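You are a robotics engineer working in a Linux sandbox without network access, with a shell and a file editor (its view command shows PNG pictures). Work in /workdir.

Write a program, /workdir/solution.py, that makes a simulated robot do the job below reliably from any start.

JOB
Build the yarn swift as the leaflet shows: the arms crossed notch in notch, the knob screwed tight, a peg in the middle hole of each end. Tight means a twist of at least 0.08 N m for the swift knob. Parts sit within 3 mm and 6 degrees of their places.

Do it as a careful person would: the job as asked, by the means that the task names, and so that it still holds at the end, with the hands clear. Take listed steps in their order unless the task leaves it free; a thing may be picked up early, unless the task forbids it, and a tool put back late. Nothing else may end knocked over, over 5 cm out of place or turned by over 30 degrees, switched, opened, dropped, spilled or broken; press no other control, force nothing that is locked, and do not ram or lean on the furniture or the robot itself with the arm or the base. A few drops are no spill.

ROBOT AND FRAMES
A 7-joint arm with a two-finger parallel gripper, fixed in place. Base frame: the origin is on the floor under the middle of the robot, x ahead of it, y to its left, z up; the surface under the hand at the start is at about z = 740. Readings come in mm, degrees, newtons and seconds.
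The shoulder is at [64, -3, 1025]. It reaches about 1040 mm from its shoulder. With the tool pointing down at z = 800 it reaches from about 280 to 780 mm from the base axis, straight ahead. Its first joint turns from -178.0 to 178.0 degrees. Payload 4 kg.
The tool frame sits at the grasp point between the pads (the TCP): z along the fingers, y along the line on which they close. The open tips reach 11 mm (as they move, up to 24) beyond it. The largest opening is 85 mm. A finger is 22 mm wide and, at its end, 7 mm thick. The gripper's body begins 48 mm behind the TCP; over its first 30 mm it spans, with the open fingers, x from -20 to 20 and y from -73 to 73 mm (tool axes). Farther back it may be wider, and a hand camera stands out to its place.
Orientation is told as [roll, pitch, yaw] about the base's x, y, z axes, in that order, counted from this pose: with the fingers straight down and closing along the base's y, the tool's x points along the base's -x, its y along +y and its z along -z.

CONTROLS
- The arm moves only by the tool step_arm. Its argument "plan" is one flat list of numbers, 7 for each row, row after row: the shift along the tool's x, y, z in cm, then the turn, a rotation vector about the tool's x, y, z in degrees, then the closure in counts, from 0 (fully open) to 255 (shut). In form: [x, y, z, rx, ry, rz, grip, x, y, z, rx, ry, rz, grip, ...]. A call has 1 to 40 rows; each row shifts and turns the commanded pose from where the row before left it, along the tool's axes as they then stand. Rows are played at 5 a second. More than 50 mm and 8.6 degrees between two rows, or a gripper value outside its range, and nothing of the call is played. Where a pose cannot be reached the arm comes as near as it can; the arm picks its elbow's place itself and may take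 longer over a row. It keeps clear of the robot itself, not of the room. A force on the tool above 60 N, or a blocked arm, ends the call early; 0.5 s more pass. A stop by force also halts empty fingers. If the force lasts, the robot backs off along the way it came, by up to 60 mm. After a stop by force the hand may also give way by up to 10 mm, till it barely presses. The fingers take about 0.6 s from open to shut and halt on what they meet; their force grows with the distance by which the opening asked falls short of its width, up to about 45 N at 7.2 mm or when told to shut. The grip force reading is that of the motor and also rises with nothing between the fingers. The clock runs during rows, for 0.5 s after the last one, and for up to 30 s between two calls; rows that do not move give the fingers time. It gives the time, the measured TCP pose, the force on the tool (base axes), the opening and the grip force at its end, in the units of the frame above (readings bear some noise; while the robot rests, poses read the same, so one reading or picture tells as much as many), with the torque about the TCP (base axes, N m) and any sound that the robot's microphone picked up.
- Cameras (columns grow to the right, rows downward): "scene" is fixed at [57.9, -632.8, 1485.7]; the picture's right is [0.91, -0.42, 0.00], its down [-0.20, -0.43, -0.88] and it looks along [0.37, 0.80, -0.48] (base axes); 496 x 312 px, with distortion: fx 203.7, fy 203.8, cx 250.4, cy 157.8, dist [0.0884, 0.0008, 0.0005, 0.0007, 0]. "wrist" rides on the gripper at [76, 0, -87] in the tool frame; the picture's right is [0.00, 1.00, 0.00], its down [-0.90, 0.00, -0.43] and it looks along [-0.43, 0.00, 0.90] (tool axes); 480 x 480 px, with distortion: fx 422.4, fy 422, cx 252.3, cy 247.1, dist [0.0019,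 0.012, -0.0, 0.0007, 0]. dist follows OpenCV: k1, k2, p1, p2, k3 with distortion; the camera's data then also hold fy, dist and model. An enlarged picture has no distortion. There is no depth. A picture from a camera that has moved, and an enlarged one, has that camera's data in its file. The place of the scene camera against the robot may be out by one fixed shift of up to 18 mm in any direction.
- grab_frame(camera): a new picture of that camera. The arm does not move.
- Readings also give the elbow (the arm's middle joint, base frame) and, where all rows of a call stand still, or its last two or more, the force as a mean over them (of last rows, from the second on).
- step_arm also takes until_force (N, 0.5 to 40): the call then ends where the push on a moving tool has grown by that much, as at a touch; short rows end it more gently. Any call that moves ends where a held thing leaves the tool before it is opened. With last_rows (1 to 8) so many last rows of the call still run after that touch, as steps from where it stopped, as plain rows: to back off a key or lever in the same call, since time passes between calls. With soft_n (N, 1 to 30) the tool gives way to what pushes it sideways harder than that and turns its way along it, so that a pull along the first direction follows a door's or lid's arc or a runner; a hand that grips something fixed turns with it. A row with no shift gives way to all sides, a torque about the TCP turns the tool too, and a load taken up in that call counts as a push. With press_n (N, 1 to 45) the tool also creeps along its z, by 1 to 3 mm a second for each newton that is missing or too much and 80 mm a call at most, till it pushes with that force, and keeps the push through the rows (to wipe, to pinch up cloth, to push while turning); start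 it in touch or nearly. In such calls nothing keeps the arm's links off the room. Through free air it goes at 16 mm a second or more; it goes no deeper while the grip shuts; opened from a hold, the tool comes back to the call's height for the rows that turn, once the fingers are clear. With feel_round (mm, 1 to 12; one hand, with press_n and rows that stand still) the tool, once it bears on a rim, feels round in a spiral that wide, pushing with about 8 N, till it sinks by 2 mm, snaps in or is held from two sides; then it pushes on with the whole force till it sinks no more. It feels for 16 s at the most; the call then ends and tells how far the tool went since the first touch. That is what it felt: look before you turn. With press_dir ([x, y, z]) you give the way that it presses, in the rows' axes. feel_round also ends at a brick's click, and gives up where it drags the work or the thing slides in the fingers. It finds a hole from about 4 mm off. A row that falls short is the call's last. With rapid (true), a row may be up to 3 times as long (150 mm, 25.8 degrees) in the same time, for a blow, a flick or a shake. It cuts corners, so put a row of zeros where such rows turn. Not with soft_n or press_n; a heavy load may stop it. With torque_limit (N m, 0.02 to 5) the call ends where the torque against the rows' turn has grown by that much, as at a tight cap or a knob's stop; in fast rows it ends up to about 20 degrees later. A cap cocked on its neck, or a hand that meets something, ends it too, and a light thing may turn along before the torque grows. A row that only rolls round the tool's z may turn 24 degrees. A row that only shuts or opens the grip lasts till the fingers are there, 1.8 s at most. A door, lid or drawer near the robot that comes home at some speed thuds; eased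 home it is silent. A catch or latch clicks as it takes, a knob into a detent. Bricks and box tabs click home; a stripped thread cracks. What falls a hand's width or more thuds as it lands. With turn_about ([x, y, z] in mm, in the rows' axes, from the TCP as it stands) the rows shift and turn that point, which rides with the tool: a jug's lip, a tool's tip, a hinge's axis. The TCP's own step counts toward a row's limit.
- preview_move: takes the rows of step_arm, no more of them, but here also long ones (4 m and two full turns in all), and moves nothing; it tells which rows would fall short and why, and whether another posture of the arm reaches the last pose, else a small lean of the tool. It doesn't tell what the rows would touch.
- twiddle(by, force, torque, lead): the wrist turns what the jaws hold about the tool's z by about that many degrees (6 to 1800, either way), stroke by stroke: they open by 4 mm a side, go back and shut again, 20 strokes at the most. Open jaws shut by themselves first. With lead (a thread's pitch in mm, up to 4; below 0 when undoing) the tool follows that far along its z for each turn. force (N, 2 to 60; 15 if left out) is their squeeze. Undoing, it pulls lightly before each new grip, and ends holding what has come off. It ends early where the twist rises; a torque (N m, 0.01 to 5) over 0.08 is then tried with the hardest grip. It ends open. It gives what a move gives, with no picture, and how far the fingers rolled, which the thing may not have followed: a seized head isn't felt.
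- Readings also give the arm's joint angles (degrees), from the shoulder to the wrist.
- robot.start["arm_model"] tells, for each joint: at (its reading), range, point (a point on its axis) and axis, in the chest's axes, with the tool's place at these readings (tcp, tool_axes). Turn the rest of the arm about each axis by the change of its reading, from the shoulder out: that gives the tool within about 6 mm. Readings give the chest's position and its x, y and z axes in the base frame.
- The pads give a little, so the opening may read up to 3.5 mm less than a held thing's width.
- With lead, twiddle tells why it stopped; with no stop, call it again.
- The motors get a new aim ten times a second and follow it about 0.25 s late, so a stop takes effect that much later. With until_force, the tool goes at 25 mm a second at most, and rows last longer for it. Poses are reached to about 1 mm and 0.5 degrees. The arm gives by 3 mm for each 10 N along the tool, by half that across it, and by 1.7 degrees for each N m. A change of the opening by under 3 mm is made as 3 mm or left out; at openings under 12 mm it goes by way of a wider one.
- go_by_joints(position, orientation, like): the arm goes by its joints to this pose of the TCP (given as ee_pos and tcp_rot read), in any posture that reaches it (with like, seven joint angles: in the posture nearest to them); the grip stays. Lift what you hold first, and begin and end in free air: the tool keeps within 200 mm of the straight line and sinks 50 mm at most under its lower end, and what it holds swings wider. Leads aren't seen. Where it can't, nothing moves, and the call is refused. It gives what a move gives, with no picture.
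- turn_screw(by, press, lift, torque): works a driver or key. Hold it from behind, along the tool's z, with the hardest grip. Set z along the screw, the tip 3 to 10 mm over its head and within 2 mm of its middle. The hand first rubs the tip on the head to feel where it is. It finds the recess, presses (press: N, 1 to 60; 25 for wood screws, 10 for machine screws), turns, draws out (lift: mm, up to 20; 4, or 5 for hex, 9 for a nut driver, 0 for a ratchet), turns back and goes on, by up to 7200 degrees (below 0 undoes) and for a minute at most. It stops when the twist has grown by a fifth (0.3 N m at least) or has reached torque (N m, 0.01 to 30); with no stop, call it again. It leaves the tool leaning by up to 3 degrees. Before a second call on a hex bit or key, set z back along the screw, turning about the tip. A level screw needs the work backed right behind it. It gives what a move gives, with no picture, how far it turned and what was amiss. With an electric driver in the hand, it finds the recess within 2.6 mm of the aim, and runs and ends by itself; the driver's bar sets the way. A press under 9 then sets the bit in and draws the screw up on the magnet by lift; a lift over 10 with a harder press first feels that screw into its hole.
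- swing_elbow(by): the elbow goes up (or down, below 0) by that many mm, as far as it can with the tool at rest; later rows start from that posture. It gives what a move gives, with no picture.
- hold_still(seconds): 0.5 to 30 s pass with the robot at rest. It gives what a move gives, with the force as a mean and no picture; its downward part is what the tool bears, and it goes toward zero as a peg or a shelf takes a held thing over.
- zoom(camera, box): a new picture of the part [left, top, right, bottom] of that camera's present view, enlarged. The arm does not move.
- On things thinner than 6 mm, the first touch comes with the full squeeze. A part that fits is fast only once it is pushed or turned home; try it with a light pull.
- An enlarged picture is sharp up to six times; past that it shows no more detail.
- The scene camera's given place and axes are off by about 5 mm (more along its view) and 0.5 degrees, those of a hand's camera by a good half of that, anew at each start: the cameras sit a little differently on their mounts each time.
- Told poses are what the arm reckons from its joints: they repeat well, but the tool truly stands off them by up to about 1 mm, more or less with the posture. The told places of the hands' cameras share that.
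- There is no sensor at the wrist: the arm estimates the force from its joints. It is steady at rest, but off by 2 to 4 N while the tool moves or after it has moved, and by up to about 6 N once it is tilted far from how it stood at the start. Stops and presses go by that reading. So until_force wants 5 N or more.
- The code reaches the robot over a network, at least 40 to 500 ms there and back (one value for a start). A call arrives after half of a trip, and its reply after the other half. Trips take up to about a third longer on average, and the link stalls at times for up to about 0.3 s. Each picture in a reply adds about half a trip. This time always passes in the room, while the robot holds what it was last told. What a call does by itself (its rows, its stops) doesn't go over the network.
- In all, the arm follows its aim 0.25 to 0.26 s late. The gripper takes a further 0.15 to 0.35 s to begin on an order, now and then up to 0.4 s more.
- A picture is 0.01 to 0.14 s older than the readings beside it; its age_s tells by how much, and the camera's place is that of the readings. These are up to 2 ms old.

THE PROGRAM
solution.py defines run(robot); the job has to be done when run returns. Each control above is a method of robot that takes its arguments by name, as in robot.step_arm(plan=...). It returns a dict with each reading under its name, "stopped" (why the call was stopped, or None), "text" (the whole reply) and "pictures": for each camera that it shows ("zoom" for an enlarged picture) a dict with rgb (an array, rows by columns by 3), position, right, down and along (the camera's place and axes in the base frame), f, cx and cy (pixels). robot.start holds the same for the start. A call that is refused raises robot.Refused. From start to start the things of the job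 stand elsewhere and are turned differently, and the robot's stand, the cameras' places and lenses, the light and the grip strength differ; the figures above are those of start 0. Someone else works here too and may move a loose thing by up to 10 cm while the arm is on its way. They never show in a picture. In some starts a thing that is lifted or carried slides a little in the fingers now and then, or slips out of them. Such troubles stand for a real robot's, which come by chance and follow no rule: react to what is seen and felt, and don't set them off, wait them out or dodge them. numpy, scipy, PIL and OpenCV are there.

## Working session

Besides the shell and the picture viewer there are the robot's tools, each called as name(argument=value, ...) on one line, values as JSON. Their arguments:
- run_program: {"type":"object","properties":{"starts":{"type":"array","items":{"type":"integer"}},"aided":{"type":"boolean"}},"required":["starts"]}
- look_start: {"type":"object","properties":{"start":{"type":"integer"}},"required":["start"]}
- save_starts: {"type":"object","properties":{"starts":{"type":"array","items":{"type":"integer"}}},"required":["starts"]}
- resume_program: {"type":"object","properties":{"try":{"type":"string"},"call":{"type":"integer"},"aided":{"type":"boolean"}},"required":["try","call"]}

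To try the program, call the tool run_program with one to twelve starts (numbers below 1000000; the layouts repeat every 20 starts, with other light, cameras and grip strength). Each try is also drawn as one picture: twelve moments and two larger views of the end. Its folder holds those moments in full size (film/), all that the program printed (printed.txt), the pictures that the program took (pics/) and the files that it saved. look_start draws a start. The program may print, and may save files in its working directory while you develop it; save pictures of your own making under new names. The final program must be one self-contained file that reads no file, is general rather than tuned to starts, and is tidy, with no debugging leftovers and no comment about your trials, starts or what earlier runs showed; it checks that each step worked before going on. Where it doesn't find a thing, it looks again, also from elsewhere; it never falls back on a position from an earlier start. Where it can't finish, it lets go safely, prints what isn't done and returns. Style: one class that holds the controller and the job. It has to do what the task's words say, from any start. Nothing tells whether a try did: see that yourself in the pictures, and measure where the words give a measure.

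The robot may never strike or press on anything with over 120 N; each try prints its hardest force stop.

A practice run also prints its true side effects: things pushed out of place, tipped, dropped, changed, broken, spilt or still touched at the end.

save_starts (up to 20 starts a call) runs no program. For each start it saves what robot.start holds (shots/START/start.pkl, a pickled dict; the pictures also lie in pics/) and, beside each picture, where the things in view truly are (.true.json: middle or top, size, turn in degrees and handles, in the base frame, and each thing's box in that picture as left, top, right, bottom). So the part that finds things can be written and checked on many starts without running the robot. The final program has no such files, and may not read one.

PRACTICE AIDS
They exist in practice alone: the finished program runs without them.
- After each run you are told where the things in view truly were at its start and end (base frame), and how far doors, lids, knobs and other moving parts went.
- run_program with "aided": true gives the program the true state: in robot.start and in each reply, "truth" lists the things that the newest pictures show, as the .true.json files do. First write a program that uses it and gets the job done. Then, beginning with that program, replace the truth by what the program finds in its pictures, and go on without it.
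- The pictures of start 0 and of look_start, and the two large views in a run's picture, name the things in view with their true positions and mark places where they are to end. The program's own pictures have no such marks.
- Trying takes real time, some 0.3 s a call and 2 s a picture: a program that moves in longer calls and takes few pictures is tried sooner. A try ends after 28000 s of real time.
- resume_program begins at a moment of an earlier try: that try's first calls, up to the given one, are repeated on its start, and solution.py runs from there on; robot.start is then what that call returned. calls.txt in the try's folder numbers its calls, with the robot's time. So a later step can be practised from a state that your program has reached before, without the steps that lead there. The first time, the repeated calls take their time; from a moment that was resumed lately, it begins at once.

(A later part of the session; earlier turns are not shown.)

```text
go [792.88 140.13 881.66] -> [792.7, 140.1, 881.9] [-0.2, 29.9, -160.2] F [-0.1, -0.2, -0.4] T [0.0, 0.14, -0.05] w 85.1 0.1 t 41.1 q [8.1, 49.2, -0.4, 69.3, -10.5, 32.6, 19.0] None {'mean force': [-0.13, -0.11, -0.37]}
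     swift arm [474.0, 170.0, 758.0] -39.0 0 [749.0, 767.0]
     swift arm [506.0, 238.0, 758.0] -45.0 180 [749.0, 767.0]
     swift peg [367.0, 445.0, 802.0] -45.0 0 [750.0, 854.0]
     swift peg [324.0, 487.0, 802.0] -45.0 0 [750.0, 854.0]
     swift peg [416.0, 494.0, 802.0] -45.0 0 [750.0, 854.0]
     swift peg [374.0, 537.0, 802.0] -45.0 0 [750.0, 854.0]
     swift knob [831.0, 154.0, 762.0] 16.0 0 [749.0, 775.0]
     swift foot [586.0, 318.0, 785.0] -45.0 0 [749.0, 821.0]
jump [746.65 139.13 852.84] [ 12.11  46.96   0.   106.65  -3.6  -28.65   1.96] 0.0 -> [746.8, 139.4, 852.9] [0.0, 54.8, -169.9] F [0.3, 0.1, -0.7] T [-0.08, 0.03, -0.19] w 85.1 0.1 t 45.4 q [11.8, 46.9, -0.5, 106.5, -4.1, -28.2, 2.8] None {}
go [746.65 139.13 852.84] -> [746.9, 139.4, 852.9] [0.1, 54.7, -169.9] F [0.2, 0.1, -0.7] T [-0.07, 0.02, -0.19] w 85.1 0.1 t 46.5 q [11.8, 46.9, -0.5, 106.4, -4.1, -28.1, 2.8] None {'mean force': [0.24, 0.05, -0.73]}
     swift arm [474.0, 170.0, 758.0] -39.0 0 [749.0, 767.0]
     swift arm [506.0, 238.0, 758.0] -45.0 180 [749.0, 767.0]
     swift peg [367.0, 445.0, 802.0] -45.0 0 [750.0, 854.0]
     swift peg [324.0, 487.0, 802.0] -45.0 0 [750.0, 854.0]
     swift peg [416.0, 494.0, 802.0] -45.0 0 [750.0, 854.0]
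     swift peg [374.0, 537.0, 802.0] -45.0 0 [750.0, 854.0]
     swift knob [831.0, 154.0, 762.0] 16.0 0 [749.0, 775.0]
     swift foot [586.0, 318.0, 785.0] -45.0 0 [749.0, 821.0]

start 15: the program ran to its end; ended at 44 s after 24 calls; force stops 0; side effects: none; picture: runs/013_start15/film.png
truly, at the start (base frame, mm): swift arm middle [360.0, 162.0, 758.0], turned -45.0 degrees; swift arm middle [400.0, 202.0, 758.0], turned -45.0 degrees; swift peg middle [261.0, 410.0, 802.0], turned -45.0 degrees; swift peg middle [218.0, 452.0, 802.0], turned -45.0 degrees; swift peg middle [310.0, 459.0, 802.0], turned -45.0 degrees; swift peg middle [268.0, 501.0, 802.0], turned -45.0 degrees; swift knob middle [684.0, 52.0, 762.0], turned 111.0 degrees; swift foot middle [480.0, 282.0, 785.0], turned -45.0 degrees; yarn swift project board middle [455.0, 258.0, 752.0], turned -45.0 degrees; yarn swift leaflet middle [690.0, 530.0, 873.0], turned -42.0 degrees
truly, at the end (base frame, mm): swift arm middle [360.0, 162.0, 758.0], turned -45.0 degrees; swift arm middle [400.0, 202.0, 758.0], turned -45.0 degrees; swift peg middle [261.0, 410.0, 802.0], turned -45.0 degrees; swift peg middle [218.0, 452.0, 802.0], turned -45.0 degrees; swift peg middle [310.0, 459.0, 802.0], turned -45.0 degrees; swift peg middle [268.0, 501.0, 802.0], turned -45.0 degrees; swift knob middle [684.0, 52.0, 762.0], turned 111.0 degrees; yellow rainbow t-shirt middle [950.0, 32.0, 773.0], its own corners (two of the hem, then the upper outer ends) [[905.0, -16.0, 741.0], [946.0, 22.0, 741.0], [1039.0, -17.0, 741.0], [854.0, 46.0, 746.0]], the middle of its top edge [1012.0, 87.0, 742.0], 20% lying open; swift foot middle [480.0, 282.0, 785.0], turned -45.0 degrees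; yarn swift project board middle [455.0, 258.0, 752.0], turned -45.0 degrees
.9] F [-1.7, 1.3, -0.1] T [-0.09, -0.37, 0.01] w 85.3 0.1 t 34.2 q [67.7, 40.1, -2.5, 60.8, 1.7, 79.1, 35.2] None {'mean force': [-1.68, 1.34, -0.17]}
     swift arm [360.0, 162.0, 758.0] -45.0 0 [749.0, 767.0]
     swift arm [400.0, 202.0, 758.0] -45.0 180 [749.0, 767.0]
     swift peg [261.0, 410.0, 802.0] -45.0 0 [750.0, 854.0]
     swift peg [218.0, 452.0, 802.0] -45.0 0 [750.0, 854.0]
     swift peg [310.0, 459.0, 802.0] -45.0 0 [750.0, 854.0]
     swift peg [268.0, 501.0, 802.0] -45.0 0 [750.0, 854.0]
     swift knob [684.0, 52.0, 762.0] 111.0 0 [749.0, 775.0]
     swift foot [480.0, 282.0, 785.0] -45.0 0 [749.0, 821.0]
jump [645.88  38.13 881.66] [ -2.08  32.51   0.   104.52 -36.77  18.29  54.71] 0.0 -> [645.8, 37.7, 881.5] [-0.3, 30.0, -160.2] F [0.7, -1.1, -2.1] T [0.0, -0.06, 0.07] w 85.3 0.1 t 38.3 q [-2.6, 32.6, -0.4, 104.4, -36.6, 18.5, 54.6] None {}
go [645.88  38.13 881.66] -> [645.8, 38.2, 881.9] [-0.2, 30.0, -160.1] F [0.7, -1.3, -2.0] T [0.07, -0.06, 0.1] w 85.3 0.1 t 39.2 q [-2.4, 32.5, -0.3, 104.4, -36.5, 18.5, 54.5] None {'mean force': [0.64, -1.3, -2.0]}
     swift arm [360.0, 162.0, 758.0] -45.0 0 [749.0, 767.0]
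     swift arm [400.0, 202.0, 758.0] -45.0 180 [749.0, 767.0]
     swift peg [261.0, 410.0, 802.0] -45.0 0 [750.0, 854.0]
     swift peg [218.0, 452.0, 802.0] -45.0 0 [750.0, 854.0]
     swift peg [310.0, 459.0, 802.0] -45.0 0 [750.0, 854.0]
     swift peg [268.0, 501.0, 802.0] -45.0 0 [750.0, 854.0]
     swift knob [684.0, 52.0, 762.0] 111.0 0 [749.0, 775.0]
     swift foot [480.0, 282.0, 785.0] -45.0 0 [749.0, 821.0]
jump [684.    71.24 878.  ] [ 6.4  51.55  0.   56.78  0.01 71.67 83.6 ] 0.0 -> [683.5, 71.5, 878.1] [-0.1, 0.0, -90.2] F [-1.1, 1.3, 1.3] T [-0.12, -0.2, 0.02] w 85.3 0.0 t 42.9 q [6.6, 51.6, 0.4, 56.7, -0.4, 71.8, 83.6] None {}
go [684.    71.24 878.  ] -> [683.5, 71.4, 878.2] [-0.1, 0.0, -90.3] F [-1.0, 1.4, 1.2] T [-0.14, -0.17, 0.0] w 85.3 0.0 t 43.9 q [6.6, 51.5, 0.4, 56.8, -0.4, 71.8, 83.5] None {'mean force': [-1.02, 1.35, 1.22]}
     swift arm [360.0, 162.0, 758.0] -45.0 0 [749.0, 767.0]
     swift arm [400.0, 202.0, 758.0] -45.0 180 [749.0, 767.0]
     swift peg [261.0, 410.0, 802.0] -45.0 0 [750.0, 854.0]
     swift peg [218.0, 452.0, 802.0] -45.0 0 [750.0, 854.0]
     swift peg [310.0, 459.0, 802.0] -45.0 0 [750.0, 854.0]
     swift peg [268.0, 501.0, 802.0] -45.0 0 [750.0, 854.0]
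     swift knob [684.0, 52.0, 762.0] 111.0 0 [749.0, 775.0]
     swift foot [480.0, 282.0, 785.0] -45.0 0 [749.0, 821.0]

start 17: the program ran to its end; ended at 42 s after 24 calls; force stops 0; side effects: none; picture: runs/013_start17/film.png
truly, at the start (base frame, mm): swift arm middle [431.0, 162.0, 758.0], turned -45.0 degrees; swift arm middle [471.0, 202.0, 758.0], turned -45.0 degrees; swift peg middle [331.0, 410.0, 802.0], turned -45.0 degrees; swift peg middle [289.0, 452.0, 802.0], turned -45.0 degrees; swift peg middle [381.0, 459.0, 802.0], turned -45.0 degrees; swift peg middle [339.0, 501.0, 802.0], turned -45.0 degrees; swift knob middle [793.0, 45.0, 762.0], turned -39.0 degrees
truly, at the end (base frame, mm): swift arm middle [431.0, 162.0, 758.0], turned -45.0 degrees; swift arm middle [471.0, 202.0, 758.0], turned -45.0 degrees; swift peg middle [331.0, 410.0, 802.0], turned -45.0 degrees; swift peg middle [289.0, 452.0, 802.0], turned -45.0 degrees; swift peg middle [381.0, 459.0, 802.0], turned -45.0 degrees; swift peg middle [339.0, 501.0, 802.0], turned -45.0 degrees; swift knob middle [793.0, 45.0, 762.0], turned -39.0 degrees; swift foot middle [551.0, 282.0, 785.0], turned -45.0 degrees; yellow rainbow t-shirt middle [1020.0, 32.0, 773.0], its own corners (two of the hem, then the upper outer ends) [[976.0, -16.0, 741.0], [1017.0, 22.0, 741.0], [1110.0, -17.0, 741.0], [925.0, 47.0, 746.0]], the middle of its top edge [1083.0, 87.0, 742.0], 20% lying open; yarn swift project board middle [526.0, 258.0, 752.0], turned -45.0 degrees; yarn swift leaflet middle [798.0, 437.0, 873.0], turned -52.0 degrees
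, -0.6, 1.5] T [0.25, 0.41, 0.04] w 85.2 0.0 t 31.9 q [61.9, 44.9, -1.9, 51.6, 1.4, 83.6, 41.7] None {'mean force': [2.71, -0.61, 1.45]}
     swift arm [431.0, 162.0, 758.0] -45.0 0 [749.0, 767.0]
     swift arm [471.0, 202.0, 758.0] -45.0 180 [749.0, 767.0]
     swift peg [331.0, 410.0, 802.0] -45.0 0 [750.0, 854.0]
     swift peg [289.0, 452.0, 802.0] -45.0 0 [750.0, 854.0]
     swift peg [381.0, 459.0, 802.0] -45.0 0 [750.0, 854.0]
     swift peg [339.0, 501.0, 802.0] -45.0 0 [750.0, 854.0]
     swift knob [793.0, 45.0, 762.0] -39.0 0 [749.0, 775.0]
     swift foot [551.0, 282.0, 785.0] -45.0 0 [749.0, 821.0]
jump [754.88  31.13 881.66] [ -2.39  43.82   0.    80.88 -22.99  29.19  39.96] 0.0 -> [754.8, 31.0, 880.8] [-0.3, 30.0, -160.4] F [-0.4, 1.0, -0.8] T [0.02, -0.02, 0.16] w 85.2 0.0 t 35.7 q [-1.8, 43.9, 1.1, 80.9, -24.6, 29.5, 40.9] None {}
go [754.88  31.13 881.66] -> [754.8, 31.3, 882.2] [-0.1, 30.0, -160.3] F [-0.6, 0.6, 1.4] T [-0.01, 0.05, 0.01] w 85.2 0.1 t 36.7 q [-1.7, 43.8, 1.2, 80.8, -24.5, 29.6, 40.8] None {'mean force': [-0.72, 0.67, 1.03]}
     swift arm [431.0, 162.0, 758.0] -45.0 0 [749.0, 767.0]
     swift arm [471.0, 202.0, 758.0] -45.0 180 [749.0, 767.0]
     swift peg [331.0, 410.0, 802.0] -45.0 0 [750.0, 854.0]
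     swift peg [289.0, 452.0, 802.0] -45.0 0 [750.0, 854.0]
     swift peg [381.0, 459.0, 802.0] -45.0 0 [750.0, 854.0]
     swift peg [339.0, 501.0, 802.0] -45.0 0 [750.0, 854.0]
     swift knob [793.0, 45.0, 762.0] -39.0 0 [749.0, 775.0]
     swift foot [551.0, 282.0, 785.0] -45.0 0 [749.0, 821.0]
jump [708.65  30.13 852.84] [ -2.16  44.23   0.   116.11  17.09 -35.95  -6.93] 0.0 -> [708.3, 30.6, 852.8] [0.4, 55.1, -169.7] F [-1.0, 0.0, 1.3] T [0.07, 0.23, 0.22] w 85.2 0.0 t 40.9 q [-2.5, 44.3, -0.7, 116.3, 16.0, -36.1, -5.5] None {}
go [708.65  30.13 852.84] -> [708.4, 30.5, 852.8] [0.5, 55.1, -169.7] F [-1.0, -0.1, 1.3] T [0.09, 0.23, 0.23] w 85.2 0.1 t 42.0 q [-2.5, 44.3, -0.7, 116.2, 16.0, -36.0, -5.5] None {'mean force': [-0.98, 0.03, 1.32]}
     swift arm [431.0, 162.0, 758.0] -45.0 0 [749.0, 767.0]
     swift arm [471.0, 202.0, 758.0] -45.0 180 [749.0, 767.0]
     swift peg [331.0, 410.0, 802.0] -45.0 0 [750.0, 854.0]
     swift peg [289.0, 452.0, 802.0] -45.0 0 [750.0, 854.0]
     swift peg [381.0, 459.0, 802.0] -45.0 0 [750.0, 854.0]
     swift peg [339.0, 501.0, 802.0] -45.0 0 [750.0, 854.0]
     swift knob [793.0, 45.0, 762.0] -39.0 0 [749.0, 775.0]
     swift foot [551.0, 282.0, 785.0] -45.0 0 [749.0, 821.0]

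start 18: the program ran to its end; ended at 41 s after 22 calls; force stops 0; side effects: none; picture: runs/013_start18/film.png
truly, at the start (base frame, mm): swift arm middle [395.0, 339.0, 758.0], turned -45.0 degrees; swift arm middle [436.0, 379.0, 758.0], turned -45.0 degrees; swift peg middle [296.0, 586.0, 802.0], turned -45.0 degrees; swift peg middle [254.0, 629.0, 802.0], turned -45.0 degrees; swift peg middle [346.0, 636.0, 802.0], turned -45.0 degrees; swift peg middle [303.0, 678.0, 802.0], turned -45.0 degrees; swift knob middle [684.0, 168.0, 762.0], turned 115.0 degrees; yarn swift project board middle [491.0, 434.0, 752.0], turned -45.0 degrees; swift foot middle [515.0, 459.0, 785.0], turned -45.0 degrees
truly, at the end (base frame, mm): swift arm middle [395.0, 339.0, 758.0], turned -45.0 degrees; swift arm middle [436.0, 379.0, 758.0], turned -45.0 degrees; swift peg middle [296.0, 586.0, 802.0], turned -45.0 degrees; swift peg middle [346.0, 636.0, 802.0], turned -45.0 degrees; swift peg middle [303.0, 678.0, 802.0], turned -45.0 degrees; swift knob middle [684.0, 168.0, 762.0], turned 115.0 degrees; yellow rainbow t-shirt middle [985.0, 208.0, 773.0], its own corners (two of the hem, then the upper outer ends) [[941.0, 160.0, 741.0], [982.0, 198.0, 741.0], [1074.0, 159.0, 741.0], [889.0, 223.0, 746.0]], the middle of its top edge [1048.0, 263.0, 742.0], 20% lying open; swift foot middle [515.0, 459.0, 785.0], turned -45.0 degrees; yarn swift project board middle [491.0, 434.0, 752.0], turned -45.0 degrees; yarn swift leaflet middle [816.0, 592.0, 873.0], turned -38.0 degrees
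 w 85.3 0.0 t 29.9 q [75.5, 34.6, -1.2, 75.3, 17.7, 49.7, -40.2] None {'mean force': [-1.02, -0.18, 0.0]}
     swift arm [395.0, 339.0, 758.0] -45.0 0 [749.0, 767.0]
     swift arm [436.0, 379.0, 758.0] -45.0 180 [749.0, 767.0]
     swift peg [296.0, 586.0, 802.0] -45.0 0 [750.0, 854.0]
     swift peg [254.0, 629.0, 802.0] -45.0 0 [750.0, 854.0]
     swift peg [346.0, 636.0, 802.0] -45.0 0 [750.0, 854.0]
     swift peg [303.0, 678.0, 802.0] -45.0 0 [750.0, 854.0]
     swift knob [684.0, 168.0, 762.0] 115.0 0 [749.0, 775.0]
     swift foot [515.0, 459.0, 785.0] -45.0 0 [749.0, 821.0]
refused [303.66 718.04 978.  ]
jump [645.88 154.13 881.66] [ 12.78  33.61   0.   102.24 -14.26  14.79  20.07] 0.0 -> [646.0, 153.7, 881.5] [-0.2, 29.8, -160.0] F [-2.0, 0.8, 1.5] T [-0.3, -0.17, -0.05] w 85.3 0.0 t 34.2 q [11.3, 33.7, -1.9, 102.0, -10.9, 14.9, 17.3] None {}
go [645.88 154.13 881.66] -> [646.2, 154.1, 881.8] [-0.1, 29.9, -159.9] F [-2.0, 0.9, 1.4] T [-0.3, -0.18, -0.05] w 85.3 0.1 t 35.3 q [11.5, 33.7, -1.8, 102.0, -10.9, 14.9, 17.2] None {'mean force': [-1.98, 0.94, 1.49]}
     swift arm [395.0, 339.0, 758.0] -45.0 0 [749.0, 767.0]
     swift arm [436.0, 379.0, 758.0] -45.0 180 [749.0, 767.0]
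     swift peg [296.0, 586.0, 802.0] -45.0 0 [750.0, 854.0]
     swift peg [254.0, 629.0, 802.0] -45.0 0 [750.0, 854.0]
     swift peg [346.0, 636.0, 802.0] -45.0 0 [750.0, 854.0]
     swift peg [303.0, 678.0, 802.0] -45.0 0 [750.0, 854.0]
     swift knob [684.0, 168.0, 762.0] 115.0 0 [749.0, 775.0]
     swift foot [515.0, 459.0, 785.0] -45.0 0 [749.0, 821.0]
jump [684.   187.24 878.  ] [16.59 55.42 -0.   48.6  -0.   75.99 73.42] 0.0 -> [684.0, 187.4, 877.7] [-0.1, -0.2, -90.2] F [0.2, 0.9, -0.2] T [-0.15, 0.01, -0.06] w 85.3 0.2 t 39.5 q [16.1, 55.6, -1.6, 48.3, 1.5, 76.3, 72.5] None {}
go [684.   187.24 878.  ] -> [684.2, 187.2, 878.1] [0.0, -0.2, -90.2] F [0.1, 0.9, -0.2] T [-0.15, 0.0, -0.05] w 85.3 0.0 t 40.6 q [16.1, 55.6, -1.6, 48.3, 1.5, 76.2, 72.5] None {'mean force': [0.18, 0.86, -0.17]}
     swift arm [395.0, 339.0, 758.0] -45.0 0 [749.0, 767.0]
     swift arm [436.0, 379.0, 758.0] -45.0 180 [749.0, 767.0]
     swift peg [296.0, 586.0, 802.0] -45.0 0 [750.0, 854.0]
     swift peg [254.0, 629.0, 802.0] -45.0 0 [750.0, 854.0]
     swift peg [346.0, 636.0, 802.0] -45.0 0 [750.0, 854.0]
     swift peg [303.0, 678.0, 802.0] -45.0 0 [750.0, 854.0]
     swift knob [684.0, 168.0, 762.0] 115.0 0 [749.0, 775.0]
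     swift foot [515.0, 459.0, 785.0] -45.0 0 [749.0, 821.0]
```

```bash
cd /workdir; ls; ls runs; cat base.py; cat vis0.py; cat solution.py
```

```text
base.py
g1.py
g2.py
last.sh
mo.py
model.py
mont.py
pics
runs
shots
solution.py
start0
v
vis0.py
002_start1
003_start0
004_start0
005_start0
006_start0
007_start0
008_start0
009_start0
010_start0
011_start0
012_start0
013_start1
013_start11
013_start14
013_start15
013_start17
013_start18
013_start2
013_start3
013_start4
013_start5
013_start6
013_start7
import numpy as np, cv2, pickle
from scipy.spatial.transform import Rotation as Rot
from scipy.optimize import least_squares
np.set_printoptions(precision=2,suppress=True,linewidth=200)
R0=np.diag([-1.,1,-1])
def rot(yaw,pitch=0,roll=0): return Rot.from_euler('xyz',[roll,pitch,yaw],degrees=True).as_matrix()@R0
def rpy(R): return Rot.from_matrix(R@R0).as_euler('xyz',degrees=True)
class B:
    def __init__(s,robot,model=None):
        s.r=robot; s.take(robot.start); s.g=0; s.cp=s.p.copy(); s.cR=s.R.copy(); s.n=0; s.log=[]
        s.m=robot.start.get('arm_model',model); s.chest=np.array(robot.start['chest position'])
    def fk(s,q):
        m=s.m;p=np.array(m['tcp'],float);R=np.array(m['tool_axes'],float).T
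        for k in range(6,-1,-1):
            a=np.array(m['axis'][k]);a=a/np.linalg.norm(a)
            T=Rot.from_rotvec(a*np.radians(q[k]-m['at'][k])).as_matrix();o=np.array(m['point'][k])
            p=o+T@(p-o);R=T@R
        return p+s.chest,R
    def ik(s,p,R):
        w=p-310*R[:,2];az=np.degrees(np.arctan2(w[1],w[0]-60))
        j7=(180-az+rpy(R)[2]+180)%360-180
        def f(q):
            a,b=s.fk(q); return np.r_[a-p,300*Rot.from_matrix(b.T@R).as_rotvec(),q[2]*.5]
        r=least_squares(f,[az,40,0,70,0,70,j7]); return r.x,np.linalg.norm(r.fun)
    def take(s,d):
        s.d=d
        if 'ee_pos' in d:
            s.p=np.array(d['ee_pos'],float); a=d['tcp_rot']; s.R=rot(a[2],a[1],a[0])
        return d
    def show(s,tag):
        d=s.d
        print(tag,'->',d['ee_pos'],d['tcp_rot'],'F',d['ft_force'],'T',d['wrist_torque'],'w',d['grip_width'],d['grasp_force'],'t',d['clock'],'q',d['joint angles'],d['stopped'],{k:v for k,v in d.items() if k not in ('stopped', 'text', 'clock', 'ee_pos', 'tcp_rot', 'ft_force', 'wrist_torque', 'grip_width', 'grasp_force', 'joint angles', 'elbow', "joints allow a turn about the tool's z of", 'chest position', 'chest axes', 'truth', 'pictures')})
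    def rows(s,p,R,step=40,dstep=8,g=None,hold=0):
        g=s.g if g is None else g
        rv=Rot.from_matrix(s.cR.T@R).as_rotvec()
        n=int(max(1,np.ceil(np.linalg.norm(p-s.cp)/step),np.ceil(np.degrees(np.linalg.norm(rv))/dstep)))
        out=[];Rk=s.cR.copy()
        for k in range(n):
            out+=list(Rk.T@(p-s.cp)/n/10)+list(np.degrees(rv)/n)+[g]
            Rk=Rk@Rot.from_rotvec(rv/n).as_matrix()
        for k in range(hold): out+=[0]*6+[g]
        return [float(x) for x in out]
    def sync(s): s.cp=s.p.copy(); s.cR=s.R.copy()
    def go(s,p,R=None,step=40,dstep=8,g=None,hold=0,**kw):
        p=np.array(p,float); R=s.cR if R is None else R
        d=s.take(s.r.step_arm(plan=s.rows(p,R,step,dstep,g,hold),**kw))
        if g is not None: s.g=g
        s.cp=p;s.cR=R
        if d['stopped'] or 'press_n' in kw or np.linalg.norm(s.p-p)>15: s.sync()
        s.show('go %s'%p)
        return d
    def fine(s,p,R=None,n=3):
        R=s.cR if R is None else R
        s.go(p,R,hold=2)
        for k in range(n):
            e=p-s.p
            if np.linalg.norm(e)<.25: break
            s.go(s.cp+e,hold=2)
    def grip(s,g): return s.go(s.cp,g=g)
    def jump(s,p,R):
        p=np.array(p,float);q,e=s.ik(p,R)
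        d=s.take(s.r.go_by_joints(position=[float(x) for x in p],orientation=[float(x) for x in rpy(R)],like=[float(x) for x in q]))
        s.cp=p;s.cR=R; s.show('jump %s %s %.1f'%(p,q,e)); return d
    def pic(s,box=None,cam='wrist',tag=''):
        d=s.r.grab_frame(camera=cam) if box is None else s.r.zoom(camera=cam,box=box)
        p=list(d['pictures'].values())[0]; p=dict(p,p=s.p.copy(),R=s.R.copy(),truth=d.get('truth'),tag=tag,w=s.d['grip_width'],q=s.d['joint angles'])
        s.log.append(p); pickle.dump(s.log,open('log.pkl','wb')); return p
    def truth(s,names=('arm','peg','knob','foot')):
        for t in s.d.get('truth') or []:
            if any(n in t['name'] for n in names): print('    ',t['name'],t['centre'],t['yaw'],t['tilt'],t['foot_top_z'])
import numpy as np, cv2, pickle
from scipy.optimize import least_squares
from scipy.ndimage import map_coordinates
from scipy.spatial.transform import Rotation as Rot
np.set_printoptions(precision=2,suppress=True,linewidth=200)
class V:
    def __init__(s,p):
        s.p=p; s.rgb=p['rgb']; s.o=np.array(p['position'],float); A=np.array([p['right'],p['down'],p['along']],float).T
        u,_,vt=np.linalg.svd(A); s.A=u@vt
        s.K=np.array([[p['f'],0,p['cx']],[0,p.get('fy',p['f']),p['cy']],[0,0,1.]]); s.d=np.array(p.get('dist',np.zeros(5)),float)
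    def proj(s,X):
        c=(np.asarray(X,float)-s.o)@s.A; x=c[...,0]/c[...,2];y=c[...,1]/c[...,2]; k1,k2,p1,p2,k3=s.d
        r=x*x+y*y; g=1+r*(k1+r*(k2+r*k3))
        return np.stack([s.K[0,0]*(x*g+2*p1*x*y+p2*(r+2*x*x))+s.K[0,2],s.K[1,1]*(y*g+p1*(r+2*y*y)+2*p2*x*y)+s.K[1,2]],-1)
    def ray(s,uv):
        n=cv2.undistortPoints(np.asarray(uv,float).reshape(-1,1,2),s.K,s.d).reshape(-1,2)
        return (np.c_[n,np.ones(len(n))]@s.A.T).reshape(np.shape(uv)[:-1]+(3,))
    def at(s,uv,z):
        r=s.ray(uv); return s.o+r*((z-s.o[2])/r[...,2])[...,None]
    def ortho(s,c,ex,ey,w,h,res):
        X=np.array(c)+(np.arange(w)-w/2)[None,:,None]*res*np.array(ex)+(np.arange(h)-h/2)[:,None,None]*res*np.array(ey)
        m=s.proj(X).astype(np.float32); return cv2.remap(s.rgb,m[...,0],m[...,1],cv2.INTER_CUBIC)
def circle(v,c,r,sign=1,span=2.5):
    c=np.array(c,float); g=v.rgb.astype(float).sum(2)
    for it in range(3):
        a=np.linspace(0,2*np.pi,72,endpoint=False); e=np.c_[np.cos(a),np.sin(a),0*a]; t=np.arange(-span,span,.05)
        uv=v.proj(c+e[:,None]*(r+t)[None,:,None]); I=map_coordinates(g,[uv[...,1],uv[...,0]],order=3)
        G=sign*np.gradient(cv2.GaussianBlur(I,(0,0),sigmaX=3,sigmaY=.01),axis=1); k=G.argmax(1); Q=c+e*(r+t[k])[:,None]
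        f=least_squares(lambda x:np.hypot(*(Q[:,:2]-x[:2]).T)-x[2],[c[0],c[1],r],loss='cauchy',f_scale=.1)
        c[:2]=f.x[:2]; r=f.x[2]; span=max(1,span*.6)
    return c,r,np.median(abs(f.fun))
X0=np.array([1.84,-0.1,-2.19,-0.41,0.06,0.27])
def cal(p,X=X0):
    v=V(p); R=p['R']; v.o=v.o+R@X[:3]; v.A=R@Rot.from_rotvec(np.radians(X[3:6])).as_matrix()@R.T@v.A; return v
def grid(im,res,x0,y0,step=5):
    im=im[:,:,::-1].copy()
    for k in range(-200,200,step):
        x=int(round((k-x0)/res)); y=int(round((k-y0)/res))
        if 0<=x<im.shape[1]: cv2.line(im,(x,0),(x,im.shape[0]),(0,255,0) if k%10==0 else (0,140,0),1); cv2.putText(im,str(k),(x+2,12),0,.4,(0,255,255))
        if 0<=y<im.shape[0]: cv2.line(im,(0,y),(im.shape[1],y),(0,255,0) if k%10==0 else (0,140,0),1); cv2.putText(im,str(k),(2,y-2),0,.4,(0,255,255))
    return im
import numpy as np, cv2, pickle
from scipy.spatial.transform import Rotation as Rot
from scipy.optimize import least_squares
np.set_printoptions(precision=2,suppress=True,linewidth=200)
R0=np.diag([-1.,1,-1])
def rot(yaw,pitch=0,roll=0): return Rot.from_euler('xyz',[roll,pitch,yaw],degrees=True).as_matrix()@R0
def rpy(R): return Rot.from_matrix(R@R0).as_euler('xyz',degrees=True)
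class B:
    def __init__(s,robot,model=None):
        s.r=robot; s.take(robot.start); s.g=0; s.cp=s.p.copy(); s.cR=s.R.copy(); s.n=0; s.log=[]
        s.m=robot.start.get('arm_model',model); s.chest=np.array(robot.start['chest position'])
    def fk(s,q):
        m=s.m;p=np.array(m['tcp'],float);R=np.array(m['tool_axes'],float).T
        for k in range(6,-1,-1):
            a=np.array(m['axis'][k]);a=a/np.linalg.norm(a)
            T=Rot.from_rotvec(a*np.radians(q[k]-m['at'][k])).as_matrix();o=np.array(m['point'][k])
            p=o+T@(p-o);R=T@R
        return p+s.chest,R
    def ik(s,p,R):
        w=p-310*R[:,2];az=np.degrees(np.arctan2(w[1],w[0]-60))
        j7=(180-az+rpy(R)[2]+180)%360-180
        def f(q):
            a,b=s.fk(q); return np.r_[a-p,300*Rot.from_matrix(b.T@R).as_rotvec(),q[2]*.5]
        r=least_squares(f,[az,40,0,70,0,70,j7]); return r.x,np.linalg.norm(r.fun)
    def take(s,d):
        s.d=d
        if 'ee_pos' in d:
            s.p=np.array(d['ee_pos'],float); a=d['tcp_rot']; s.R=rot(a[2],a[1],a[0])
        return d
    def show(s,tag):
        d=s.d
        print(tag,'->',d['ee_pos'],d['tcp_rot'],'F',d['ft_force'],'T',d['wrist_torque'],'w',d['grip_width'],d['grasp_force'],'t',d['clock'],'q',d['joint angles'],d['stopped'],{k:v for k,v in d.items() if k not in ('stopped', 'text', 'clock', 'ee_pos', 'tcp_rot', 'ft_force', 'wrist_torque', 'grip_width', 'grasp_force', 'joint angles', 'elbow', "joints allow a turn about the tool's z of", 'chest position', 'chest axes', 'truth', 'pictures')})
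    def rows(s,p,R,step=40,dstep=8,g=None,hold=0):
        g=s.g if g is None else g
        rv=Rot.from_matrix(s.cR.T@R).as_rotvec()
        n=int(max(1,np.ceil(np.linalg.norm(p-s.cp)/step),np.ceil(np.degrees(np.linalg.norm(rv))/dstep)))
        out=[];Rk=s.cR.copy()
        for k in range(n):
            out+=list(Rk.T@(p-s.cp)/n/10)+list(np.degrees(rv)/n)+[g]
            Rk=Rk@Rot.from_rotvec(rv/n).as_matrix()
        for k in range(hold): out+=[0]*6+[g]
        return [float(x) for x in out]
    def sync(s): s.cp=s.p.copy(); s.cR=s.R.copy()
    def go(s,p,R=None,step=40,dstep=8,g=None,hold=0,**kw):
        p=np.array(p,float); R=s.cR if R is None else R
        d=s.take(s.r.step_arm(plan=s.rows(p,R,step,dstep,g,hold),**kw))
        if g is not None: s.g=g
        s.cp=p;s.cR=R
        if d['stopped'] or 'press_n' in kw or np.linalg.norm(s.p-p)>15: s.sync()
        s.show('go %s'%p)
        return d
    def fine(s,p,R=None,n=3):
        R=s.cR if R is None else R
        s.go(p,R,hold=2)
        for k in range(n):
            e=p-s.p
            if np.linalg.norm(e)<.25: break
            s.go(s.cp+e,hold=2)
    def grip(s,g): return s.go(s.cp,g=g)
    def jump(s,p,R):
        p=np.array(p,float);q,e=s.ik(p,R)
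        d=s.take(s.r.go_by_joints(position=[float(x) for x in p],orientation=[float(x) for x in rpy(R)],like=[float(x) for x in q]))
        s.cp=p;s.cR=R; s.show('jump %s %s %.1f'%(p,q,e)); return d
    def pic(s,box=None,cam='wrist',tag=''):
        d=s.r.grab_frame(camera=cam) if box is None else s.r.zoom(camera=cam,box=box)
        p=list(d['pictures'].values())[0]; p=dict(p,p=s.p.copy(),R=s.R.copy(),truth=d.get('truth'),tag=tag,w=s.d['grip_width'],q=s.d['joint angles'])
        s.log.append(p); pickle.dump(s.log,open('log.pkl','wb')); return p
    def truth(s,names=('arm','peg','knob','foot')):
        for t in s.d.get('truth') or []:
            if any(n in t['name'] for n in names): print('    ',t['name'],t['centre'],t['yaw'],t['tilt'],t['foot_top_z'])
def G(w): return int(round(255*(1-w/85.)))
def run(robot):
    b=B(robot); Z=np.array([0,0,1.]); u=np.array([1,-1,0])/2**.5; v=np.array([1,1,0])/2**.5
    def T(n): return [t for t in b.d['truth'] if n in t['name']]
    pg=np.mean([t['centre'] for t in T('peg')],0); pg[2]=0; o=pg+275*u-5*v; ft=o+35*v
    kn=np.array(T('knob')[0]['centre']); kn[2]=0
    def cam(p,R,h,box=None):
        d=R@np.array([-.43,0,.903]); c=p+Z*765-d*h/-d[2]; q=c-R@np.array([76,0,-87.])
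        try: b.jump(q,R)
        except robot.Refused as e: print('refused',q); return
        b.go(b.cp,hold=1); b.pic(); b.truth()
    cam(o-20*v,rot(-135,25),480)
    cam(o-40*v,rot(-135,25),330)
    cam(o-40*v,rot(-60,0),280)
    cam(o-40*v,rot(-210,0),280)
    cam(pg,rot(-135,25),330)
    cam(pg+30*v,rot(-75,0),300)
    cam(kn,rot(-160,30),230)
    cam(kn,rot(-90,0)@np.eye(3) if np.hypot(kn[0]-60,kn[1])<690 else rot(-170,55),200)
```

```bash
cd /workdir; cat model.py; cat g1.py; cat mo.py; cat last.sh; ls runs/013_start1 runs/013_start1/pics; cat shots/1/pics/000_wrist.true.json 2>/dev/null || ls -R shots/1
```

```text
MODEL={'at': [53.17, 15.26, -1.64, 81.92, 0.42, 82.81, 125.22], 'range': [[-175.0, 175.0], [-126.0, 126.0], [-175.0, 175.0], [2.0, 145.0], [-175.0, 175.0], [-117.0, 117.0], [-175.0, 175.0]], 'point': [[60.0, 0.0, -128.4], [64.3, -3.2, 0.0], [102.6, 37.3, 203.0], [130.6, 85.3, 406.0], [244.6, 257.9, 380.0], [305.0, 343.9, 366.8], [304.9, 344.1, 199.3]], 'axis': [[0.0, 0.0, 1.0], [-0.8004, 0.5995, 0.0], [-0.1578, -0.2107, -0.9647], [-0.8166, 0.5772, 0.0075], [-0.5719, -0.8107, 0.1249], [-0.8171, 0.5765, 0.0003], [0.0001, -0.0004, 1.0]], 'slides': [False, False, False, False, False, False, False], 'tcp': [304.9, 344.1, 57.3], 'tool_axes': [[-1.0, -0.0004, 0.0001], [-0.0004, 1.0, 0.0004], [-0.0001, 0.0004, -1.0]]}
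from vis0 import *
L=pickle.load(open('runs/004_start0/log.pkl','rb')); Vs=[V(p) for p in L]
c=np.array([596.6,257.7]); u=np.array([1,-1])/2**.5; w=np.array([1,1])/2**.5
def P(a,bb,z): return np.array([*(c+a*u+bb*w),z])
F={'lc':(0,-135,758,4.5,1),'uc':(0,-78,767,4.5,1),'l1':(115,-135,767,5.2,1),'l3':(185,-135,767,5.2,1),'u1':(115,-78,767,5.2,1),'u3':(185,-78,767,5.2,1),'l-1':(-115,-135,767,5.2,1),'u-1':(-115,-78,767,5.2,1),'u-3':(-185,-78,767,5.2,1),'wa':(0,35,785,15,-1)}
obs=[]
for i,v in enumerate(Vs):
    for n,(a,b,z,r,sg) in F.items():
        uv=v.proj(P(a,b,z))
        if (uv>25).all() and (uv<455).all() and (uv[1]<310 or 120<uv[0]<380 or 'dist' not in v.p):
            q,rr,e=circle(v,P(a,b,z),r,sg,4)
            print(i,n,np.array([(q[:2]-c)@u,(q[:2]-c)@w]),round(rr,2),round(e,2),'zoom' if 'dist' not in v.p else '')
            if e<.12: obs.append((i,n,v.proj(q),rr*1/np.linalg.norm(q-v.o)))
names=sorted(set(o[1] for o in obs))
def corr(v,x):
    import copy; v2=copy.copy(v); R=v.p['R']; v2.o=v.o+R@x[:3]; v2.A=R@Rot.from_rotvec(np.radians(x[3:6])).as_matrix()@R.T@v.A; return v2
def res(x):
    r=[]
    for i,n,uv,_ in obs:
        v=corr(Vs[i],x); X=x[6+3*names.index(n):][:3]; r+=list((v.at(uv,X[2])-X)[:2])
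    return np.r_[r,x[:3]/2*.2,x[3:6]/.3*.2,[(x[8+3*k]-F[n][2])*(.2 if n!='wa' else 0.001) for k,n in enumerate(names)]]
f=least_squares(res,np.r_[np.zeros(6),np.concatenate([P(*F[n][:3]) for n in names])])
print(f.x[:6],np.std(f.fun))
for k,n in enumerate(names):
    X=f.x[6+3*k:][:3]; print(n,np.array([(X[:2]-c)@u,(X[:2]-c)@w]),X, np.array([o[3]*np.linalg.norm(X-corr(Vs[o[0]],f.x).o) for o in obs if o[1]==n]))
for k,o in enumerate(obs): print(o[0],o[1],f.fun[2*k:2*k+2])
import sys,cv2,numpy as np,os
out,cols,scale=sys.argv[1],int(sys.argv[2]),float(sys.argv[3])
I=[]
for f in sys.argv[4:]:
    im=cv2.imread(f); im=cv2.resize(im,None,fx=scale,fy=scale,interpolation=cv2.INTER_CUBIC if scale>1 else cv2.INTER_AREA)
    cv2.putText(im,'/'.join(f.split('/')[1:]).replace('pics/','')[-30:],(3,14),0,.45,(0,0,255),1); I.append(im)
h=max(i.shape[0] for i in I);w=max(i.shape[1] for i in I)
I=[cv2.copyMakeBorder(i,0,h-i.shape[0],0,w-i.shape[1],0) for i in I]
while len(I)%cols: I.append(I[0]*0)
cv2.imwrite(out,np.vstack([np.hstack(I[k:k+cols]) for k in range(0,len(I),cols)]))
#!/bin/bash
D=$(ls -d runs/*/ | tail -1); echo $D
sed 's/; the commanded.*//' $D/printed.txt | cut -c1-${1:-330} | head -${2:-100}
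runs/013_start1:
calls.txt
film
film.png
log.pkl
pics
printed.txt
solution.py

runs/013_start1/pics:
000_scene.json
000_scene.png
000_wrist.json
000_wrist.png
004_wrist.json
004_wrist.png
007_wrist.json
007_wrist.png
011_wrist.json
011_wrist.png
015_wrist.json
015_wrist.png
019_wrist.json
019_wrist.png
023_wrist.json
023_wrist.png
027_wrist.json
027_wrist.png
031_wrist.json
031_wrist.png
{"time_s": 0.0, "things": [{"name": "swift arm", "centre": [395.0, 197.0, 758.0], "size": [400.0, 26.0, 18.0], "yaw": -45.0, "tilt": 0, "foot_top_z": [749.0, 767.0], "box": [-1, 172, 188, 377]}, {"name": "swift arm", "centre": [435.0, 238.0, 758.0], "size": [400.0, 26.0, 18.0], "yaw": -45.0, "tilt": 180, "foot_top_z": [749.0, 767.0], "box": [97, 217, 235, 366]}, {"name": "swift peg", "centre": [296.0, 445.0, 802.0], "size": [17.0, 17.0, 104.0], "yaw": -45.0, "tilt": 0, "foot_top_z": [750.0, 854.0], "box": [290, 224, 326, 296]}, {"name": "swift peg", "centre": [254.0, 487.0, 802.0], "size": [17.0, 17.0, 104.0], "yaw": -45.0, "tilt": 0, "foot_top_z": [750.0, 854.0], "box": [342, 176, 396, 240]}, {"name": "swift peg", "centre": [346.0, 494.0, 802.0], "size": [17.0, 17.0, 104.0], "yaw": -45.0, "tilt": 0, "foot_top_z": [750.0, 854.0], "box": [342, 274, 388, 352]}, {"name": "swift peg", "centre": [303.0, 537.0, 802.0], "size": [17.0, 17.0, 104.0], "yaw": -45.0, "tilt": 0, "foot_top_z": [750.0, 854.0], "box": [394, 232, 458, 304]}, {"name": "swift knob", "centre": [620.0, 90.0, 762.0], "size": [30.0, 30.0, 26.0], "yaw": 150.0, "tilt": 0, "foot_top_z": [749.0, 775.0]}, {"name": "yarn swift project board", "centre": [491.0, 293.0, 752.0], "size": [680.0, 340.0, 24.0], "yaw": -45.0, "tilt": 0, "foot_top_z": [740.0, 764.0], "box": [-2, 19, 507, 502]}, {"name": "swift foot", "centre": [515.0, 318.0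, 785.0], "size": [130.0, 127.0, 72.0], "yaw": -45.0, "tilt": 0, "foot_top_z": [749.0, 821.0], "box": [117, 363, 235, 465]}]}
```

```bash
cd /workdir; python mo.py v/t1.png 4 0.8 runs/013_start1/pics/0{04,07,11,15,19,23,27,31}_wrist.png runs/013_start2/pics/0{04,07,11,15,19,23,27,31}_wrist.png 2>&1 | tail -2; ls runs/013_start2/pics; python mo.py v/t0.png 2 1.6 start0/pics/000_scene.png start0/pics/000_wrist.png
```

```text
cv2.error: OpenCV(4.12.0) /io/opencv/modules/imgproc/src/resize.cpp:4208: error: (-215:Assertion failed) !ssize.empty() in function 'resize'

000_scene.json
000_scene.png
000_wrist.json
000_wrist.png
004_wrist.json
004_wrist.png
008_wrist.json
008_wrist.png
012_wrist.json
012_wrist.png
016_wrist.json
016_wrist.png
020_wrist.json
020_wrist.png
024_wrist.json
024_wrist.png
028_wrist.json
028_wrist.png
032_wrist.json
032_wrist.png
```

View /workdir/v/t1.png

```text
The path /workdir/v/t1.png does not exist. Please provide a valid path.
```

View /workdir/v/t0.png

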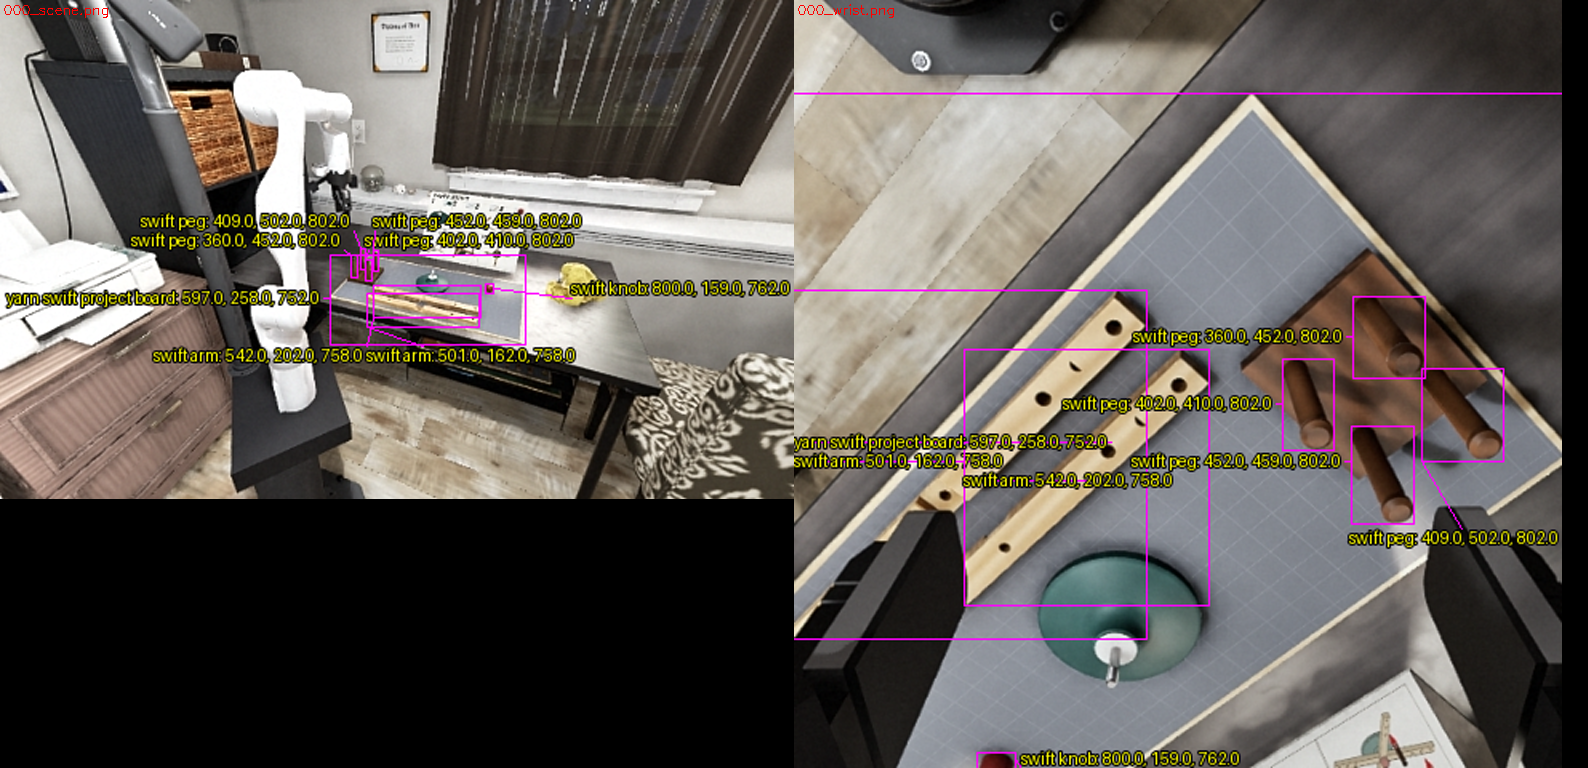

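```bash
cd /workdir; python mo.py v/t1.png 4 0.8 $(ls runs/013_start1/pics/*_wrist.png | tail -8) $(ls runs/013_start2/pics/*_wrist.png | tail -8); python mo.py v/t2.png 4 0.8 $(for s in 3 4 5 6 7 11 14 15 17 18; do ls runs/013_start$s/pics/*_wrist.png | sed -n 2p; done) $(for s in 3 4 5 6 7 11; do ls runs/013_start$s/pics/*_wrist.png | sed -n 4p; done)
```

```text
(no output)
```

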